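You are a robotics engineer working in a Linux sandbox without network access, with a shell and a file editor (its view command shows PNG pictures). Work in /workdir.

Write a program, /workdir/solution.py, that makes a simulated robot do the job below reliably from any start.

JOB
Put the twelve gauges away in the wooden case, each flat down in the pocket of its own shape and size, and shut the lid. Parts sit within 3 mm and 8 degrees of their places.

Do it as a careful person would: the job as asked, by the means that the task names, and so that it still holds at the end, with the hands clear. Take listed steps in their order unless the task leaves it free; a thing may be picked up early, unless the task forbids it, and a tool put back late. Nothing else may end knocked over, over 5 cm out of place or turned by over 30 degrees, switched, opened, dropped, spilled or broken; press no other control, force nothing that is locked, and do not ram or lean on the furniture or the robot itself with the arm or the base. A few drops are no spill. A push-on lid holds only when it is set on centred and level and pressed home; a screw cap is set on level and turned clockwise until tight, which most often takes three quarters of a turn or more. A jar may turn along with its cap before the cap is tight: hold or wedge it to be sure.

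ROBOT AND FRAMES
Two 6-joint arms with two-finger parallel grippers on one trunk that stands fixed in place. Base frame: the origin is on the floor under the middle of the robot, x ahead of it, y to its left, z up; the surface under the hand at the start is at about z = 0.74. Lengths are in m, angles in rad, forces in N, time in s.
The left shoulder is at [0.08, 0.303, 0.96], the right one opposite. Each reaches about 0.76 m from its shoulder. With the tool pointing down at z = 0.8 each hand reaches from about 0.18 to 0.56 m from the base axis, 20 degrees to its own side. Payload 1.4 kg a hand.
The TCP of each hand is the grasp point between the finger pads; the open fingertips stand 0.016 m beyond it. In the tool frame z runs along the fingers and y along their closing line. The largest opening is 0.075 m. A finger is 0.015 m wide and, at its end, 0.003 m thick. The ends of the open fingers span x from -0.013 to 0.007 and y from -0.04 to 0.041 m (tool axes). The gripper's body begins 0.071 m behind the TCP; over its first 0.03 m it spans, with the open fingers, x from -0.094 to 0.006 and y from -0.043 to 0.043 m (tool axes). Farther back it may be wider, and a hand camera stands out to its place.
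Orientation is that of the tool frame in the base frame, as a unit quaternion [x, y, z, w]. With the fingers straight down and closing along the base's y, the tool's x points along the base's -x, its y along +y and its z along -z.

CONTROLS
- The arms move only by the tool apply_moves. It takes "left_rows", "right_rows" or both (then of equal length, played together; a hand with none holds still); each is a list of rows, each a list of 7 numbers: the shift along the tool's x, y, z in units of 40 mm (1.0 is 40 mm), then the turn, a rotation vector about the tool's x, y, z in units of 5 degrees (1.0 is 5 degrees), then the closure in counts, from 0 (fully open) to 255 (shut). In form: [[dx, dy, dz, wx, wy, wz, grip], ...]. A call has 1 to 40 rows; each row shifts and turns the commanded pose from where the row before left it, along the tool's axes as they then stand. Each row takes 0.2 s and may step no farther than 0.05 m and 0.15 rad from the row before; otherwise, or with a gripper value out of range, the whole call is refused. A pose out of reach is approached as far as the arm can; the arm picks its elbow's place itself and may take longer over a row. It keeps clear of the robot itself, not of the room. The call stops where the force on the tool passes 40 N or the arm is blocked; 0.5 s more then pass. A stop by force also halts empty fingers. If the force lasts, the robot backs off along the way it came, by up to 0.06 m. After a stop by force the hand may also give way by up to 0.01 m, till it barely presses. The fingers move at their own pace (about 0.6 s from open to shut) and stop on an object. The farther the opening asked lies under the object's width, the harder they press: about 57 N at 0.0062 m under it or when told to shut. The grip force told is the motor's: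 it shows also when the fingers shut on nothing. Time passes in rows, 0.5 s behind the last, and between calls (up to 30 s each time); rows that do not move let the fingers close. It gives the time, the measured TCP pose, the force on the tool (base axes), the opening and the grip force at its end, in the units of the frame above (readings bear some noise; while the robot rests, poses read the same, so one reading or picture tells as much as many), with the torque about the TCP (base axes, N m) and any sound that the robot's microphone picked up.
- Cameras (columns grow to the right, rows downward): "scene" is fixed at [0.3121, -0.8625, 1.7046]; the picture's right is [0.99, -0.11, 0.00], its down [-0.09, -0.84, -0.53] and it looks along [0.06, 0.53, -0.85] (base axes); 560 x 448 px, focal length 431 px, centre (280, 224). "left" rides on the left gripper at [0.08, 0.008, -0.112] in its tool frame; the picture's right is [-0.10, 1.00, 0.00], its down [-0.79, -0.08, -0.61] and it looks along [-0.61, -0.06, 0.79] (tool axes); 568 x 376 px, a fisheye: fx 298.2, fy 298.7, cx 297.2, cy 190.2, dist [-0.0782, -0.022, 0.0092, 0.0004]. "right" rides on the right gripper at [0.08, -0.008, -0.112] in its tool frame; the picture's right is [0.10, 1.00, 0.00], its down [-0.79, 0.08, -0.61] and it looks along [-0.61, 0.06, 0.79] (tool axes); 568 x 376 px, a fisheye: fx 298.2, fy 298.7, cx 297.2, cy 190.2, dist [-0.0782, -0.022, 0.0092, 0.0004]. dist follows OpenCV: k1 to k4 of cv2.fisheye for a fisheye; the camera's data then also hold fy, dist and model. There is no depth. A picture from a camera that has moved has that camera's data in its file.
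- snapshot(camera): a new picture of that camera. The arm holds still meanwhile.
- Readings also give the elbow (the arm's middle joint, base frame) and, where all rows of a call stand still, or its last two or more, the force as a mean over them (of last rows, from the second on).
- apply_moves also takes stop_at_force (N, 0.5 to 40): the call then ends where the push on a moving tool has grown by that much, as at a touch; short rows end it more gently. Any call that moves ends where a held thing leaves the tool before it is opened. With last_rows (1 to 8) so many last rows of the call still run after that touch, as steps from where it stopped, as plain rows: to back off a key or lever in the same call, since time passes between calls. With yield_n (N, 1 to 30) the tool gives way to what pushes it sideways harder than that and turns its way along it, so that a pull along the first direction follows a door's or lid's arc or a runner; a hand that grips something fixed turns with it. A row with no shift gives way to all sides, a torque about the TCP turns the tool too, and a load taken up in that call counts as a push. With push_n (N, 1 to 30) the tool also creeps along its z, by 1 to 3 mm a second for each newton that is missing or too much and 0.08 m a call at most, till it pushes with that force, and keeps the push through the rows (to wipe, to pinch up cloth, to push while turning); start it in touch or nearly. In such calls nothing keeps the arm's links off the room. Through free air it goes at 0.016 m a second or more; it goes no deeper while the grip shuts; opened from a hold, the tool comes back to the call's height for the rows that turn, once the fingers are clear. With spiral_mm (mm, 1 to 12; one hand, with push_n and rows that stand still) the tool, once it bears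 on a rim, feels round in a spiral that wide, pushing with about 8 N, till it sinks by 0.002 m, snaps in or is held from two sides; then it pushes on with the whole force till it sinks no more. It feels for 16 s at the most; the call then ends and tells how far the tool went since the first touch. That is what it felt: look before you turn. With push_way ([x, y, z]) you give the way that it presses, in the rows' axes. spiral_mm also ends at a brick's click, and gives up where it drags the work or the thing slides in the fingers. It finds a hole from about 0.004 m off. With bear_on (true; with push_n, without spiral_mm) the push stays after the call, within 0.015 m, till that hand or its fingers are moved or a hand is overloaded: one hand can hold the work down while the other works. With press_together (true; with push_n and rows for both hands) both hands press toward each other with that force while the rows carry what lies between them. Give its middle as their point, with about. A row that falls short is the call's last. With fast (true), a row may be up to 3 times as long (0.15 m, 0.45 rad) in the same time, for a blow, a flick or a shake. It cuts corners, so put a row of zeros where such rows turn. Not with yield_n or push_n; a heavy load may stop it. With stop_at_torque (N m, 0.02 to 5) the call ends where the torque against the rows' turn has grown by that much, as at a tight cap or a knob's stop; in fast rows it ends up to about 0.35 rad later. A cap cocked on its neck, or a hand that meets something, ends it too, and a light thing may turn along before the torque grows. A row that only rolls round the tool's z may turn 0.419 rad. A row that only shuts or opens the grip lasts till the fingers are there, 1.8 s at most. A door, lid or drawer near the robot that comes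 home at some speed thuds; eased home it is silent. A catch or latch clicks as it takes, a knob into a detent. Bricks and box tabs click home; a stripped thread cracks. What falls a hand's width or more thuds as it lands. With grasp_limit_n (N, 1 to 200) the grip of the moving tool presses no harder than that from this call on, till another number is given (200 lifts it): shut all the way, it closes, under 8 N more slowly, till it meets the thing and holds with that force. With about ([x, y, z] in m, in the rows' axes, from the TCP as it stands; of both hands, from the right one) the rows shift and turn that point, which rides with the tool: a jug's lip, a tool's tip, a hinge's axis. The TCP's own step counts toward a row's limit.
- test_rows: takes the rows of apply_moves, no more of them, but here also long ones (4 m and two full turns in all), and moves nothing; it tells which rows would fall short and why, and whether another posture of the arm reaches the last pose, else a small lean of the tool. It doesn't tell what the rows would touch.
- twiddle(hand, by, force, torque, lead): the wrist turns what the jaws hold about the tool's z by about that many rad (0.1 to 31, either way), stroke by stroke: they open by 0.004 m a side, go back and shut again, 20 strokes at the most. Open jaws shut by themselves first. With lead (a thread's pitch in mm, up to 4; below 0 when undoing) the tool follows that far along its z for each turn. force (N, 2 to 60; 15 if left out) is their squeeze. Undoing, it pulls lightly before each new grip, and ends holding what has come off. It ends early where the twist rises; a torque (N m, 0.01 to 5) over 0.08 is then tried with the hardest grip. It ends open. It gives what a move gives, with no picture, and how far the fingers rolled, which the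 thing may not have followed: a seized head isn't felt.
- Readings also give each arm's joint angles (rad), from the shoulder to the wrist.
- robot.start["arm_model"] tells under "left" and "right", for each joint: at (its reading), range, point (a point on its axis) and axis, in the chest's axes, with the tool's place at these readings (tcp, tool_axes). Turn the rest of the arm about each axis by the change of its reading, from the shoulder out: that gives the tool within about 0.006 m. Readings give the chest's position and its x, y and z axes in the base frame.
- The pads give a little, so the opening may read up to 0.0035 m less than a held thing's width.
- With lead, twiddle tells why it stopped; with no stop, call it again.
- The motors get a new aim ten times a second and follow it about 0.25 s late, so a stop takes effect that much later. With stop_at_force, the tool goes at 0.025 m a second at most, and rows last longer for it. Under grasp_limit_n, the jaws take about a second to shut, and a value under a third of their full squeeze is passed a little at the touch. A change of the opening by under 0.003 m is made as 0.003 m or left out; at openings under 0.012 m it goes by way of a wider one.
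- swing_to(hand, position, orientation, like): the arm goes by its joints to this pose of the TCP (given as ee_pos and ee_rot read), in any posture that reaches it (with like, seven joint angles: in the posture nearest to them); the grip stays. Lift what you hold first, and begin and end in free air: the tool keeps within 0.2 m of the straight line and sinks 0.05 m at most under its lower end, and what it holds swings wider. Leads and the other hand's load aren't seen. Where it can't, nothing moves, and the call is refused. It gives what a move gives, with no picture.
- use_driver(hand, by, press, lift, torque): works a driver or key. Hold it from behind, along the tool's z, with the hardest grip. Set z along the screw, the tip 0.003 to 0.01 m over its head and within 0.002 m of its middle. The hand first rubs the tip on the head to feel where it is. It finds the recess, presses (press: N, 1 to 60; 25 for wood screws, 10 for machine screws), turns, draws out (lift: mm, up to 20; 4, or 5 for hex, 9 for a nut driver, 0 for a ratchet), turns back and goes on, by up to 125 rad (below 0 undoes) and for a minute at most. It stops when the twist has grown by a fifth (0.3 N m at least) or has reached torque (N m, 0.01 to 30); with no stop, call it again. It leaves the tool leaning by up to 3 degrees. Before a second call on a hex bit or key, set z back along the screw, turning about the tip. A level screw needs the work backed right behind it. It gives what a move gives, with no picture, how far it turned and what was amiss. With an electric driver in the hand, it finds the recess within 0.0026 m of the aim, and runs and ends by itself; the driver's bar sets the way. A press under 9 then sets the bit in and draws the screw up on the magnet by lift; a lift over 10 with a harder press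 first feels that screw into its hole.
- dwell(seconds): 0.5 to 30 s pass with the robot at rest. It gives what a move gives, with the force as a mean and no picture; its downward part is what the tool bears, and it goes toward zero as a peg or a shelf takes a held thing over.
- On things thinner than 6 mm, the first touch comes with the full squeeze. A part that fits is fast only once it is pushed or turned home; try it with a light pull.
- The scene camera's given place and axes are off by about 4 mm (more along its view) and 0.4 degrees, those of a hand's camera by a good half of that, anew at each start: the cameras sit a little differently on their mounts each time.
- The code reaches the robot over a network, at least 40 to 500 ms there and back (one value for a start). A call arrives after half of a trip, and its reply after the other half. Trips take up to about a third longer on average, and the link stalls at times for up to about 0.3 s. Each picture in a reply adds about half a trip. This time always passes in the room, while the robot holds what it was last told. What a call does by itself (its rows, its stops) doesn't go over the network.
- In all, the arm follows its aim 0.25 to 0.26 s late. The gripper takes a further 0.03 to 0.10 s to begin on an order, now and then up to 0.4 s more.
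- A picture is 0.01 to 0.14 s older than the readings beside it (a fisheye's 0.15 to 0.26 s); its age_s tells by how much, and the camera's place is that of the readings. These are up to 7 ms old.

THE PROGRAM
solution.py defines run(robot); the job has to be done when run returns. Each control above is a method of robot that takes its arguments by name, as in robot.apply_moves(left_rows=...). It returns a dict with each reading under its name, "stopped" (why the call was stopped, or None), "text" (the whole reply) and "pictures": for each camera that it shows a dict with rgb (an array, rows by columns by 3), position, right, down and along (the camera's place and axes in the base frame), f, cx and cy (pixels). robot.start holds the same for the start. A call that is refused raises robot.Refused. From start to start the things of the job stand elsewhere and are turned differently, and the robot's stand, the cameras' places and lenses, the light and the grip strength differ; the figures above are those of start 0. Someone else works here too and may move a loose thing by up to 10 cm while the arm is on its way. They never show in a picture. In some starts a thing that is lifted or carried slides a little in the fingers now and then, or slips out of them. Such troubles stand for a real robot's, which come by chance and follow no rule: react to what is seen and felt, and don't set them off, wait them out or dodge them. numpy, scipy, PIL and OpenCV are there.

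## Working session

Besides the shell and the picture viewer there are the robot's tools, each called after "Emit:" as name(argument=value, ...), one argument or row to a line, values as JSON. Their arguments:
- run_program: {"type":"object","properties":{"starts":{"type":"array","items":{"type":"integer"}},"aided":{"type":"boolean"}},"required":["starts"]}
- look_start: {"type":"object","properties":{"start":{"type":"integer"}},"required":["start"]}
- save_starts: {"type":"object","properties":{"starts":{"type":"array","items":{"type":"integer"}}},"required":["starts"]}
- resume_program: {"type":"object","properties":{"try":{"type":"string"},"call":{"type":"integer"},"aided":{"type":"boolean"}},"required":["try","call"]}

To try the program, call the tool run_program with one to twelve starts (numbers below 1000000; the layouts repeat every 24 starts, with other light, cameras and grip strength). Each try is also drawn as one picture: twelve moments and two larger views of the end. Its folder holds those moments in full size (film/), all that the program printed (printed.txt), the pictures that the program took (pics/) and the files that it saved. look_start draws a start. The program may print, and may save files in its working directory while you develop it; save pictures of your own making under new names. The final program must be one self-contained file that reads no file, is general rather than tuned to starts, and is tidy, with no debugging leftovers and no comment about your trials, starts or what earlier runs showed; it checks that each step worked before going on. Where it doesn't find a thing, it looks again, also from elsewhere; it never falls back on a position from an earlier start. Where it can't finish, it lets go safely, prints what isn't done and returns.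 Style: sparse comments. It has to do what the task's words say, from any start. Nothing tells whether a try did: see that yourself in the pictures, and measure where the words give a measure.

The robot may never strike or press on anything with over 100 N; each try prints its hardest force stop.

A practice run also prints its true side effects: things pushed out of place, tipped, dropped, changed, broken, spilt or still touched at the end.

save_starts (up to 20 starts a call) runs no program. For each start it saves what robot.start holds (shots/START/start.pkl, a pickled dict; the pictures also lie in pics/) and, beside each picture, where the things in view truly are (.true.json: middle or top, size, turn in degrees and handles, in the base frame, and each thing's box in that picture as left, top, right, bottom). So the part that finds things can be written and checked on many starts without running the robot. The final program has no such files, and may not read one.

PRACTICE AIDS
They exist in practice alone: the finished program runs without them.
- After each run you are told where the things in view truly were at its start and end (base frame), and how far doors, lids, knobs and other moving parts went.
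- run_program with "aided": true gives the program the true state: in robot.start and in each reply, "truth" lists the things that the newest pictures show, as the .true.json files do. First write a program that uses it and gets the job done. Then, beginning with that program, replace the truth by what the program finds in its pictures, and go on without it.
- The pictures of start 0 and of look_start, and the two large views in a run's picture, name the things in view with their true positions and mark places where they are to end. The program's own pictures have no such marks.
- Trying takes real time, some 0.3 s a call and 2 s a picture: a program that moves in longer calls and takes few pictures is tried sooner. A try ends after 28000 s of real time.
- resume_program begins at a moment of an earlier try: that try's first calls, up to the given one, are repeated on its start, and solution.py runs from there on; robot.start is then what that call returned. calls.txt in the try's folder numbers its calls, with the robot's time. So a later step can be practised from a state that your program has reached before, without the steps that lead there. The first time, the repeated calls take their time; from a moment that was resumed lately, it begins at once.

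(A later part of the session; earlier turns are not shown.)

Emit:
run_program(
  starts=[336,337,338,339,340,341,342,343,344,345,346,347],
)

```text
start 336: the simulator could not run this start; take another

start 337: the program ran to its end; ended at 925 s after 429 calls; force stops 0; side effects: none; picture: runs/033_start337/film.png
truly, at the start (base frame, m): gauge case middle [0.462, 0.073, 0.756], turned -90.0 degrees; long gauge block middle [0.311, 0.181, 0.752], turned 41.0 degrees; medium gauge block middle [0.563, -0.139, 0.752], turned -25.0 degrees; short gauge block middle [0.509, 0.52, 0.752], turned 86.0 degrees; vee block middle [0.389, -0.206, 0.754], turned -105.0 degrees; large ring gauge middle [0.455, -0.334, 0.752], turned -34.0 degrees; medium ring gauge middle [0.372, 0.332, 0.752], turned -133.0 degrees; small ring gauge middle [0.364, -0.376, 0.752], turned -15.0 degrees; hexagon gauge middle [0.507, 0.286, 0.752], turned -163.0 degrees; angle gauge middle [0.33, -0.161, 0.752], turned -67.0 degrees; large master sphere middle [0.345, 0.479, 0.761], turned -143.0 degrees; medium master sphere middle [0.657, 0.231, 0.766], turned -83.0 degrees; small master sphere middle [0.487, 0.37, 0.754], turned 88.0 degrees; gauge case lid middle [0.633, 0.072, 0.863], turned to 112.0 degrees (shut 0.0, open 112.0); sphere rest middle [0.642, 0.291, 0.746], turned -76.0 degrees
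truly, at the end (base frame, m): gauge case middle [0.462, 0.073, 0.756], turned -90.0 degrees; long gauge block middle [0.394, 0.181, 0.772], turned -90.0 degrees; medium gauge block middle [0.394, 0.095, 0.772], turned -90.0 degrees; short gauge block middle [0.394, 0.028, 0.772], turned -90.0 degrees; vee block middle [0.397, -0.043, 0.774], turned -91.0 degrees; large ring gauge middle [0.458, 0.186, 0.772], turned 101.0 degrees; medium ring gauge middle [0.458, 0.099, 0.772], turned 137.0 degrees; small ring gauge middle [0.456, 0.027, 0.772], turned -61.0 degrees; hexagon gauge middle [0.461, -0.043, 0.772], turned -150.0 degrees; angle gauge middle [0.527, -0.043, 0.772], turned -91.0 degrees; large master sphere middle [0.53, 0.185, 0.78], turned 82.0 degrees; medium master sphere middle [0.529, 0.109, 0.778], turned -175.0 degrees; small master sphere middle [0.529, 0.037, 0.776], turned -76.0 degrees; gauge case lid middle [0.461, 0.073, 0.798], turned to -0.0 degrees (shut 0.0, open 112.0)
truly, parts that move: gauge case lid turns from 0 (shut) to 112 (open) degrees: 112 at the start, -0 to 112 on the way, -0 at the end
All twelve gauges are in their pockets and the lid is shut.

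start 338: the program ran to its end; ended at 1381 s after 650 calls; force stops 0; side effects: none; picture: runs/033_start338/film.png
truly, at the start (base frame, m): gauge case middle [0.575, -0.075, 0.756], turned -171.0 degrees; long gauge block middle [0.326, -0.007, 0.752], turned 119.0 degrees; medium gauge block middle [0.394, -0.381, 0.752], turned 61.0 degrees; short gauge block middle [0.365, 0.097, 0.752], turned 157.0 degrees; vee block middle [0.365, -0.259, 0.754], turned -147.0 degrees; large ring gauge middle [0.483, -0.266, 0.752], turned -101.0 degrees; medium ring gauge middle [0.314, 0.315, 0.752], turned 52.0 degrees; small ring gauge middle [0.451, -0.557, 0.752], turned 95.0 degrees; hexagon gauge middle [0.278, 0.212, 0.752], turned 106.0 degrees; angle gauge middle [0.324, -0.09, 0.752], turned 75.0 degrees; large master sphere middle [0.558, 0.322, 0.761], turned 140.0 degrees; medium master sphere middle [0.42, 0.376, 0.757], turned 36.0 degrees; small master sphere middle [0.665, 0.114, 0.754], turned 130.0 degrees; sphere rest middle [0.48, 0.216, 0.746], turned -90.0 degrees; gauge case lid middle [0.6, -0.244, 0.863], turned to 112.0 degrees (shut 0.0, open 112.0)
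truly, at the end (base frame, m): gauge case middle [0.57, -0.073, 0.756], turned -174.0 degrees; long gauge block middle [0.669, 0.006, 0.772], turned 6.0 degrees; medium gauge block middle [0.585, -0.003, 0.772], turned 6.0 degrees; short gauge block middle [0.517, -0.01, 0.772], turned -174.0 degrees; vee block middle [0.447, -0.022, 0.774], turned 6.0 degrees; large ring gauge middle [0.68, -0.056, 0.772], turned 11.0 degrees; medium ring gauge middle [0.595, -0.065, 0.772], turned -17.0 degrees; small ring gauge middle [0.524, -0.073, 0.772], turned 176.0 degrees; hexagon gauge middle [0.454, -0.085, 0.772], turned 66.0 degrees; angle gauge middle [0.461, -0.151, 0.772], turned -174.0 degrees; large master sphere middle [0.689, -0.129, 0.78], turned 43.0 degrees; medium master sphere middle [0.611, -0.137, 0.778], turned -65.0 degrees; small master sphere middle [0.541, -0.145, 0.776], turned 121.0 degrees; sphere rest middle [0.48, 0.216, 0.746], turned -90.0 degrees
truly, parts that move: gauge case lid turns from 0 (shut) to 112 (open) degrees: 112 at the start, -0 to 112 on the way, -0 at the end
Trying again: the case has not come any nearer to its goal
All twelve gauges are in their pockets and the lid is shut.

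start 339: the program ran to its end; ended at 1468 s after 639 calls; force stops 0; side effects: none; picture: runs/033_start339/film.png
truly, at the start (base frame, m): gauge case middle [0.352, -0.049, 0.756], turned -89.0 degrees; long gauge block middle [0.59, 0.149, 0.752], turned 25.0 degrees; medium gauge block middle [0.37, -0.3, 0.752], turned 118.0 degrees; short gauge block middle [0.404, 0.297, 0.752], turned -103.0 degrees; vee block middle [0.232, -0.315, 0.754], turned -23.0 degrees; large ring gauge middle [0.307, -0.45, 0.752], turned 23.0 degrees; medium ring gauge middle [0.245, 0.419, 0.752], turned -122.0 degrees; small ring gauge middle [0.405, -0.392, 0.752], turned 177.0 degrees; hexagon gauge middle [0.255, 0.233, 0.752], turned -79.0 degrees; angle gauge middle [0.533, -0.154, 0.752], turned -163.0 degrees; large master sphere middle [0.401, 0.207, 0.761], turned 21.0 degrees; medium master sphere middle [0.521, 0.08, 0.757], turned 104.0 degrees; small master sphere middle [0.522, 0.15, 0.754], turned 57.0 degrees; sphere rest middle [0.48, 0.266, 0.746], turned -90.0 degrees; gauge case lid middle [0.523, -0.047, 0.863], turned to 112.0 degrees (shut 0.0, open 112.0)
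truly, at the end (base frame, m): gauge case middle [0.352, -0.049, 0.756], turned -89.0 degrees; long gauge block middle [0.283, 0.059, 0.772], turned -89.0 degrees; medium gauge block middle [0.284, -0.027, 0.772], turned 91.0 degrees; short gauge block middle [0.285, -0.095, 0.772], turned -89.0 degrees; vee block middle [0.289, -0.166, 0.774], turned 91.0 degrees; large ring gauge middle [0.346, 0.064, 0.772], turned -167.0 degrees; medium ring gauge middle [0.347, -0.023, 0.772], turned 88.0 degrees; small ring gauge middle [0.348, -0.095, 0.772], turned -110.0 degrees; hexagon gauge middle [0.354, -0.165, 0.772], turned 31.0 degrees; angle gauge middle [0.419, -0.164, 0.772], turned -89.0 degrees; large master sphere middle [0.418, 0.065, 0.78], turned -83.0 degrees; medium master sphere middle [0.42, -0.011, 0.778], turned -31.0 degrees; small master sphere middle [0.421, -0.085, 0.776], turned -168.0 degrees; sphere rest middle [0.48, 0.266, 0.746], turned -90.0 degrees; gauge case lid middle [0.352, -0.049, 0.798], turned to -0.0 degrees (shut 0.0, open 112.0)
truly, parts that move: gauge case lid turns from 0 (shut) to 112 (open) degrees: 112 at the start, 0 to 112 on the way, -0 at the end
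Trying again: the large ring gauge is not to be seen
Trying again: stopped in row 7 (right hand): the held thing left the tool; the commanded pose is now the measured one
Trying again: the hexagon gauge does not go into its pocket
All twelve gauges are in their pockets and the lid is shut.

start 340: the program ran to its end; ended at 1120 s after 497 calls; force stops 0; side effects: none; picture: runs/033_start340/film.png
truly, at the start (base frame, m): gauge case middle [0.547, -0.07, 0.756], turned 177.0 degrees; long gauge block middle [0.364, 0.267, 0.752], turned -45.0 degrees; medium gauge block middle [0.319, -0.096, 0.752], turned 10.0 degrees; short gauge block middle [0.469, 0.221, 0.752], turned -94.0 degrees; vee block middle [0.371, -0.353, 0.754], turned 35.0 degrees; large ring gauge middle [0.67, -0.278, 0.752], turned -140.0 degrees; medium ring gauge middle [0.316, 0.178, 0.752], turned -27.0 degrees; small ring gauge middle [0.461, -0.291, 0.752], turned -172.0 degrees; hexagon gauge middle [0.574, 0.19, 0.752], turned 164.0 degrees; angle gauge middle [0.549, -0.347, 0.752], turned -133.0 degrees; large master sphere middle [0.657, 0.148, 0.761], turned 65.0 degrees; medium master sphere middle [0.418, 0.45, 0.757], turned 179.0 degrees; small master sphere middle [0.423, 0.16, 0.754], turned -37.0 degrees; gauge case lid middle [0.538, -0.241, 0.863], turned to 112.0 degrees (shut 0.0, open 112.0); sphere rest middle [0.58, 0.316, 0.746], turned -90.0 degrees
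truly, at the end (base frame, m): gauge case middle [0.547, -0.07, 0.756], turned 177.0 degrees; long gauge block middle [0.659, -0.008, 0.772], turned -4.0 degrees; medium gauge block middle [0.573, -0.003, 0.772], turned -3.0 degrees; short gauge block middle [0.506, 0.0, 0.772], turned -3.0 degrees; vee block middle [0.435, 0.001, 0.774], turned 177.0 degrees; large ring gauge middle [0.659, -0.071, 0.772], turned -127.0 degrees; medium ring gauge middle [0.574, -0.066, 0.772], turned 165.0 degrees; small ring gauge middle [0.502, -0.062, 0.772], turned -99.0 degrees; hexagon gauge middle [0.431, -0.063, 0.772], turned 177.0 degrees; angle gauge middle [0.427, -0.129, 0.772], turned 177.0 degrees; large master sphere middle [0.657, -0.144, 0.78], turned -30.0 degrees; medium master sphere middle [0.58, -0.141, 0.778], turned 91.0 degrees; small master sphere middle [0.508, -0.136, 0.776], turned 18.0 degrees; sphere rest middle [0.58, 0.316, 0.746], turned -90.0 degrees
truly, parts that move: gauge case lid turns from 0 (shut) to 112 (open) degrees: 112 at the start, -0 to 112 on the way, -0 at the end
All twelve gauges are in their pockets and the lid is shut.

start 341: the program ran to its end; ended at 1130 s after 443 calls; force stops 0; side effects: none; picture: runs/033_start341/film.png
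truly, at the start (base frame, m): gauge case middle [0.569, 0.0, 0.756], turned -8.0 degrees; long gauge block middle [0.27, 0.262, 0.752], turned 102.0 degrees; medium gauge block middle [0.317, -0.305, 0.752], turned 84.0 degrees; short gauge block middle [0.375, 0.336, 0.752], turned 43.0 degrees; vee block middle [0.309, 0.048, 0.754], turned 21.0 degrees; large ring gauge middle [0.516, -0.223, 0.752], turned -56.0 degrees; medium ring gauge middle [0.308, 0.437, 0.752], turned -41.0 degrees; small ring gauge middle [0.539, -0.303, 0.752], turned 117.0 degrees; hexagon gauge middle [0.399, 0.194, 0.752], turned -93.0 degrees; angle gauge middle [0.292, -0.071, 0.752], turned 49.0 degrees; large master sphere middle [0.657, 0.24, 0.773], turned 123.0 degrees; medium master sphere middle [0.539, 0.423, 0.757], turned 91.0 degrees; small master sphere middle [0.551, 0.335, 0.754], turned 40.0 degrees; gauge case lid middle [0.594, 0.169, 0.863], turned to 112.0 degrees (shut 0.0, open 112.0); sphere rest middle [0.637, 0.236, 0.746], turned -82.0 degrees
truly, at the end (base frame, m): gauge case middle [0.569, 0.0, 0.756], turned -8.0 degrees; long gauge block middle [0.452, -0.052, 0.772], turned 171.0 degrees; medium gauge block middle [0.537, -0.064, 0.772], turned -8.0 degrees; short gauge block middle [0.603, -0.074, 0.772], turned 172.0 degrees; vee block middle [0.675, -0.08, 0.774], turned -8.0 degrees; large ring gauge middle [0.457, 0.011, 0.772], turned -49.0 degrees; medium ring gauge middle [0.542, -0.001, 0.772], turned -110.0 degrees; small ring gauge middle [0.614, -0.012, 0.772], turned 138.0 degrees; hexagon gauge middle [0.684, -0.017, 0.772], turned -69.0 degrees; angle gauge middle [0.694, 0.047, 0.772], turned -9.0 degrees; large master sphere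 middle [0.468, 0.085, 0.78], turned 30.0 degrees; medium master sphere middle [0.544, 0.072, 0.778], turned -65.0 degrees; small master sphere middle [0.614, 0.063, 0.776], turned -95.0 degrees
truly, parts that move: gauge case lid turns from 0 (shut) to 112 (open) degrees: 112 at the start, -0 to 112 on the way, -0 at the end
All twelve gauges are in their pockets and the lid is shut.

start 342: the program ran to its end; ended at 1164 s after 487 calls; force stops 0; side effects: none; picture: runs/033_start342/film.png
truly, at the start (base frame, m): gauge case middle [0.395, 0.063, 0.756], turned -99.0 degrees; long gauge block middle [0.42, 0.317, 0.752], turned 89.0 degrees; medium gauge block middle [0.45, -0.315, 0.752], turned 85.0 degrees; short gauge block middle [0.299, 0.558, 0.752], turned 132.0 degrees; vee block middle [0.251, -0.246, 0.754], turned -178.0 degrees; large ring gauge middle [0.575, -0.106, 0.752], turned 171.0 degrees; medium ring gauge middle [0.527, 0.497, 0.752], turned 4.0 degrees; small ring gauge middle [0.338, -0.297, 0.752], turned 28.0 degrees; hexagon gauge middle [0.283, 0.43, 0.752], turned -128.0 degrees; angle gauge middle [0.271, -0.172, 0.752], turned 41.0 degrees; large master sphere middle [0.349, 0.452, 0.761], turned 92.0 degrees; medium master sphere middle [0.43, 0.507, 0.757], turned 116.0 degrees; small master sphere middle [0.59, 0.374, 0.754], turned -64.0 degrees; sphere rest middle [0.48, 0.366, 0.746], turned -90.0 degrees; gauge case lid middle [0.564, 0.037, 0.863], turned to 112.0 degrees (shut 0.0, open 112.0)
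truly, at the end (base frame, m): gauge case middle [0.395, 0.062, 0.756], turned -99.0 degrees; long gauge block middle [0.344, 0.18, 0.772], turned 82.0 degrees; medium gauge block middle [0.331, 0.095, 0.772], turned 81.0 degrees; short gauge block middle [0.321, 0.028, 0.772], turned 82.0 degrees; vee block middle [0.315, -0.042, 0.774], turned -99.0 degrees; large ring gauge middle [0.407, 0.175, 0.772], turned 117.0 degrees; medium ring gauge middle [0.394, 0.089, 0.772], turned 175.0 degrees; small ring gauge middle [0.384, 0.018, 0.772], turned 139.0 degrees; hexagon gauge middle [0.378, -0.052, 0.772], turned 81.0 degrees; angle gauge middle [0.443, -0.063, 0.772], turned -98.0 degrees; large master sphere middle [0.478, 0.164, 0.78], turned -52.0 degrees; medium master sphere middle [0.467, 0.089, 0.778], turned -28.0 degrees; small master sphere middle [0.456, 0.018, 0.776], turned 49.0 degrees; sphere rest middle [0.48, 0.366, 0.746], turned -90.0 degrees; gauge case lid middle [0.395, 0.063, 0.798], turned to -0.0 degrees (shut 0.0, open 112.0)
truly, parts that move: gauge case lid turns from 0 (shut) to 112 (open) degrees: 112 at the start, -0 to 112 on the way, -0 at the end
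All twelve gauges are in their pockets and the lid is shut.

start 343: the program ran to its end; ended at 836 s after 382 calls; force stops 0; side effects: none; picture: runs/033_start343/film.png
truly, at the start (base frame, m): gauge case middle [0.464, -0.075, 0.756], turned -100.0 degrees; long gauge block middle [0.325, 0.137, 0.752], turned -180.0 degrees; medium gauge block middle [0.518, -0.354, 0.752], turned -168.0 degrees; short gauge block middle [0.442, 0.382, 0.752], turned -101.0 degrees; vee block middle [0.262, -0.022, 0.754], turned 54.0 degrees; large ring gauge middle [0.401, -0.334, 0.752], turned 39.0 degrees; medium ring gauge middle [0.375, 0.253, 0.752], turned 41.0 degrees; small ring gauge middle [0.288, -0.414, 0.752], turned -58.0 degrees; hexagon gauge middle [0.297, 0.218, 0.752], turned 113.0 degrees; angle gauge middle [0.26, -0.232, 0.752], turned 19.0 degrees; large master sphere middle [0.369, 0.377, 0.761], turned 93.0 degrees; medium master sphere middle [0.224, 0.255, 0.757], turned -33.0 degrees; small master sphere middle [0.312, 0.333, 0.754], turned -107.0 degrees; sphere rest middle [0.48, 0.216, 0.746], turned -90.0 degrees; gauge case lid middle [0.632, -0.106, 0.863], turned to 112.0 degrees (shut 0.0, open 112.0)
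truly, at the end (base frame, m): gauge case middle [0.464, -0.075, 0.756], turned -100.0 degrees; long gauge block middle [0.417, 0.043, 0.772], turned 79.0 degrees; medium gauge block middle [0.401, -0.041, 0.772], turned -101.0 degrees; short gauge block middle [0.389, -0.106, 0.772], turned -101.0 degrees; vee block middle [0.38, -0.178, 0.774], turned 80.0 degrees; large ring gauge middle [0.479, 0.036, 0.772], turned -31.0 degrees; medium ring gauge middle [0.464, -0.049, 0.772], turned -90.0 degrees; small ring gauge middle [0.451, -0.12, 0.772], turned 52.0 degrees; hexagon gauge middle [0.443, -0.189, 0.772], turned 20.0 degrees; angle gauge middle [0.508, -0.201, 0.772], turned -100.0 degrees; large master sphere middle [0.552, 0.022, 0.78], turned 54.0 degrees; medium master sphere middle [0.539, -0.052, 0.778], turned -71.0 degrees; small master sphere middle [0.525, -0.124, 0.776], turned -144.0 degrees; sphere rest middle [0.48, 0.216, 0.746], turned -90.0 degrees; gauge case lid middle [0.463, -0.075, 0.798], turned to -0.0 degrees (shut 0.0, open 112.0)
truly, parts that move: gauge case lid turns from 0 (shut) to 112 (open) degrees: 112 at the start, -0 to 112 on the way, -0 at the end
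Trying again: the medium gauge block is not where it was
All twelve gauges are in their pockets and the lid is shut.

start 344: the program ran to its end; ended at 1016 s after 460 calls; force stops 0; side effects: none; picture: runs/033_start344/film.png
truly, at the start (base frame, m): gauge case middle [0.441, -0.092, 0.756], turned -171.0 degrees; long gauge block middle [0.65, 0.174, 0.752], turned 67.0 degrees; medium gauge block middle [0.451, -0.42, 0.752], turned 15.0 degrees; short gauge block middle [0.338, 0.274, 0.752], turned -168.0 degrees; vee block middle [0.665, -0.287, 0.754], turned 16.0 degrees; large ring gauge middle [0.467, -0.315, 0.752], turned 160.0 degrees; medium ring gauge middle [0.337, 0.211, 0.752], turned -163.0 degrees; small ring gauge middle [0.353, -0.322, 0.752], turned 29.0 degrees; hexagon gauge middle [0.653, 0.353, 0.752], turned -73.0 degrees; angle gauge middle [0.643, -0.371, 0.752], turned 22.0 degrees; large master sphere middle [0.453, 0.441, 0.761], turned -109.0 degrees; medium master sphere middle [0.273, 0.384, 0.757], turned -145.0 degrees; small master sphere middle [0.385, 0.367, 0.754], turned 91.0 degrees; gauge case lid middle [0.468, -0.261, 0.863], turned to 112.0 degrees (shut 0.0, open 112.0); sphere rest middle [0.53, 0.266, 0.746], turned -90.0 degrees
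truly, at the end (base frame, m): gauge case middle [0.441, -0.092, 0.756], turned -171.0 degrees; long gauge block middle [0.537, -0.008, 0.772], turned 9.0 degrees; medium gauge block middle [0.452, -0.021, 0.772], turned 9.0 degrees; short gauge block middle [0.387, -0.032, 0.772], turned -171.0 degrees; vee block middle [0.318, -0.045, 0.774], turned 9.0 degrees; large ring gauge middle [0.552, -0.069, 0.772], turned 94.0 degrees; medium ring gauge middle [0.467, -0.083, 0.772], turned -78.0 degrees; small ring gauge middle [0.395, -0.094, 0.772], turned 98.0 degrees; hexagon gauge middle [0.327, -0.11, 0.772], turned -171.0 degrees; angle gauge middle [0.336, -0.174, 0.772], turned -171.0 degrees; large master sphere middle [0.562, -0.141, 0.78], turned -151.0 degrees; medium master sphere middle [0.488, -0.154, 0.778], turned 155.0 degrees; small master sphere middle [0.415, -0.165, 0.776], turned 145.0 degrees; sphere rest middle [0.53, 0.266, 0.746], turned -90.0 degrees; gauge case lid middle [0.441, -0.091, 0.798], turned to -0.0 degrees (shut 0.0, open 112.0)
truly, parts that move: gauge case lid turns from 0 (shut) to 112 (open) degrees: 112 at the start, -0 to 112 on the way, -0 at the end
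All twelve gauges are in their pockets and the lid is shut.

start 345: the program ran to its end; ended at 904 s after 421 calls; force stops 0; side effects: none; picture: runs/033_start345/film.png
truly, at the start (base frame, m): gauge case middle [0.49, -0.124, 0.756], turned -104.0 degrees; long gauge block middle [0.239, 0.025, 0.752], turned 116.0 degrees; medium gauge block middle [0.196, -0.256, 0.752], turned -78.0 degrees; short gauge block middle [0.177, 0.17, 0.752], turned 96.0 degrees; vee block middle [0.213, -0.052, 0.754], turned -146.0 degrees; large ring gauge middle [0.266, -0.541, 0.752], turned -71.0 degrees; medium ring gauge middle [0.243, 0.19, 0.752], turned -110.0 degrees; small ring gauge middle [0.24, -0.437, 0.752], turned 29.0 degrees; hexagon gauge middle [0.55, 0.162, 0.752], turned 130.0 degrees; angle gauge middle [0.394, -0.424, 0.752], turned -7.0 degrees; large master sphere middle [0.341, 0.197, 0.761], turned -41.0 degrees; medium master sphere middle [0.503, 0.267, 0.757], turned 136.0 degrees; small master sphere middle [0.225, 0.295, 0.754], turned 17.0 degrees; sphere rest middle [0.43, 0.216, 0.746], turned -90.0 degrees; gauge case lid middle [0.656, -0.167, 0.863], turned to 112.0 degrees (shut 0.0, open 112.0)
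truly, at the end (base frame, m): gauge case middle [0.49, -0.124, 0.756], turned -104.0 degrees; long gauge block middle [0.451, -0.002, 0.772], turned -105.0 degrees; medium gauge block middle [0.43, -0.085, 0.772], turned -105.0 degrees; short gauge block middle [0.412, -0.151, 0.772], turned 76.0 degrees; vee block middle [0.399, -0.22, 0.774], turned -104.0 degrees; large ring gauge middle [0.513, -0.014, 0.772], turned -100.0 degrees; medium ring gauge middle [0.492, -0.097, 0.772], turned 26.0 degrees; small ring gauge middle [0.474, -0.167, 0.772], turned 150.0 degrees; hexagon gauge middle [0.461, -0.236, 0.772], turned 135.0 degrees; angle gauge middle [0.525, -0.252, 0.772], turned -104.0 degrees; large master sphere middle [0.585, -0.033, 0.78], turned -67.0 degrees; medium master sphere middle [0.565, -0.105, 0.778], turned 82.0 degrees; small master sphere middle [0.548, -0.176, 0.776], turned -7.0 degrees; sphere rest middle [0.43, 0.216, 0.746], turned -90.0 degrees; gauge case lid middle [0.489, -0.124, 0.798], turned to -0.0 degrees (shut 0.0, open 112.0)
truly, parts that move: gauge case lid turns from 0 (shut) to 112 (open) degrees: 112 at the start, -0 to 112 on the way, -0 at the end
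All twelve gauges are in their pockets and the lid is shut.

start 346: the program ran to its end; ended at 896 s after 401 calls; force stops 0; side effects: none; picture: runs/033_start346/film.png
truly, at the start (base frame, m): gauge case middle [0.338, 0.145, 0.756], turned -85.0 degrees; long gauge block middle [0.554, 0.467, 0.752], turned 94.0 degrees; medium gauge block middle [0.463, -0.112, 0.752], turned -159.0 degrees; short gauge block middle [0.326, 0.616, 0.752], turned 169.0 degrees; vee block middle [0.327, -0.107, 0.754], turned 47.0 degrees; large ring gauge middle [0.235, -0.109, 0.752], turned 39.0 degrees; medium ring gauge middle [0.207, 0.367, 0.752], turned -124.0 degrees; small ring gauge middle [0.35, -0.208, 0.752], turned 127.0 degrees; hexagon gauge middle [0.192, 0.554, 0.752], turned -25.0 degrees; angle gauge middle [0.465, -0.267, 0.752], turned -84.0 degrees; large master sphere middle [0.308, 0.464, 0.761], turned -160.0 degrees; medium master sphere middle [0.482, 0.595, 0.757], turned 71.0 degrees; small master sphere middle [0.622, 0.302, 0.754], turned 154.0 degrees; sphere rest middle [0.43, 0.466, 0.746], turned -90.0 degrees; gauge case lid middle [0.508, 0.161, 0.863], turned to 112.0 degrees (shut 0.0, open 112.0)
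truly, at the end (base frame, m): gauge case middle [0.338, 0.145, 0.756], turned -85.0 degrees; long gauge block middle [0.259, 0.246, 0.772], turned 95.0 degrees; medium gauge block middle [0.268, 0.161, 0.772], turned -84.0 degrees; short gauge block middle [0.274, 0.093, 0.772], turned 95.0 degrees; vee block middle [0.285, 0.023, 0.774], turned 96.0 degrees; large ring gauge middle [0.321, 0.256, 0.772], turned -5.0 degrees; medium ring gauge middle [0.331, 0.17, 0.772], turned -175.0 degrees; small ring gauge middle [0.337, 0.098, 0.772], turned -108.0 degrees; hexagon gauge middle [0.348, 0.029, 0.772], turned -145.0 degrees; angle gauge middle [0.415, 0.036, 0.772], turned -84.0 degrees; large master sphere middle [0.393, 0.263, 0.78], turned 72.0 degrees; medium master sphere middle [0.401, 0.187, 0.778], turned 46.0 degrees; small master sphere middle [0.41, 0.115, 0.776], turned -59.0 degrees; gauge case lid middle [0.337, 0.145, 0.798], turned to -0.0 degrees (shut 0.0, open 112.0); sphere rest middle [0.43, 0.466, 0.746], turned -90.0 degrees
truly, parts that move: gauge case lid turns from 0 (shut) to 112 (open) degrees: 112 at the start, -0 to 112 on the way, -0 at the end
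Trying again: stopped in row 6 (left hand): the held thing left the tool; the commanded pose is now the measured one
All twelve gauges are in their pockets and the lid is shut.

start 347: the program ran to its end; ended at 1463 s after 577 calls; force stops 0; side effects: none; picture: runs/033_start347/film.png
truly, at the start (base frame, m): gauge case middle [0.381, -0.102, 0.756], turned -83.0 degrees; long gauge block middle [0.289, 0.244, 0.752], turned 114.0 degrees; medium gauge block middle [0.348, -0.336, 0.752], turned 51.0 degrees; short gauge block middle [0.408, 0.12, 0.752], turned -175.0 degrees; vee block middle [0.404, -0.443, 0.754], turned 32.0 degrees; large ring gauge middle [0.672, -0.369, 0.752], turned -88.0 degrees; medium ring gauge middle [0.416, 0.233, 0.752], turned 53.0 degrees; small ring gauge middle [0.582, -0.152, 0.752], turned 16.0 degrees; hexagon gauge middle [0.636, 0.286, 0.752], turned 178.0 degrees; angle gauge middle [0.274, -0.393, 0.752], turned -93.0 degrees; large master sphere middle [0.294, 0.128, 0.761], turned -74.0 degrees; medium master sphere middle [0.616, 0.034, 0.757], turned -153.0 degrees; small master sphere middle [0.476, 0.338, 0.754], turned -72.0 degrees; gauge case lid middle [0.551, -0.082, 0.863], turned to 112.0 degrees (shut 0.0, open 112.0); sphere rest middle [0.53, 0.216, 0.746], turned -90.0 degrees
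truly, at the end (base frame, m): gauge case middle [0.381, -0.102, 0.756], turned -83.0 degrees; long gauge block middle [0.301, -0.002, 0.772], turned 97.0 degrees; medium gauge block middle [0.311, -0.087, 0.772], turned 96.0 degrees; short gauge block middle [0.318, -0.154, 0.772], turned 97.0 degrees; vee block middle [0.331, -0.225, 0.774], turned 97.0 degrees; large ring gauge middle [0.363, 0.009, 0.772], turned 165.0 degrees; medium ring gauge middle [0.373, -0.076, 0.772], turned -76.0 degrees; small ring gauge middle [0.382, -0.148, 0.772], turned 175.0 degrees; hexagon gauge middle [0.395, -0.217, 0.772], turned 156.0 degrees; angle gauge middle [0.46, -0.209, 0.772], turned -83.0 degrees; large master sphere middle [0.436, 0.018, 0.78], turned -142.0 degrees; medium master sphere middle [0.444, -0.057, 0.778], turned 99.0 degrees; small master sphere middle [0.453, -0.13, 0.776], turned 113.0 degrees; gauge case lid middle [0.38, -0.102, 0.798], turned to -0.0 degrees (shut 0.0, open 112.0); sphere rest middle [0.53, 0.216, 0.746], turned -90.0 degrees
truly, parts that move: gauge case lid turns from 0 (shut) to 112 (open) degrees: 112 at the start, -0 to 112 on the way, -0 at the end
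Trying again: stopped in row 7 (right hand): the held thing left the tool; the commanded pose is now the measured one
Trying again: stopped in row 6 (right hand): the held thing left the tool; the commanded pose is now the measured one
Trying again: stopped in row 6 (right hand): the held thing left the tool; the commanded pose is now the measured one
Trying again: stopped in row 6 (right hand): the held thing left the tool; the commanded pose is now the measured one
Trying again: stopped in row 8 (left hand): the held thing left the tool; the commanded pose is now the measured one
All twelve gauges are in their pockets and the lid is shut.
```

```bash
cd /workdir && cmp solution.py solution_033.py && echo same && wc solution.py && grep -n "open(\|imwrite\|pickle\|truth" solution.py | head
```

```text
same
  2727  15387 132937 solution.py
```

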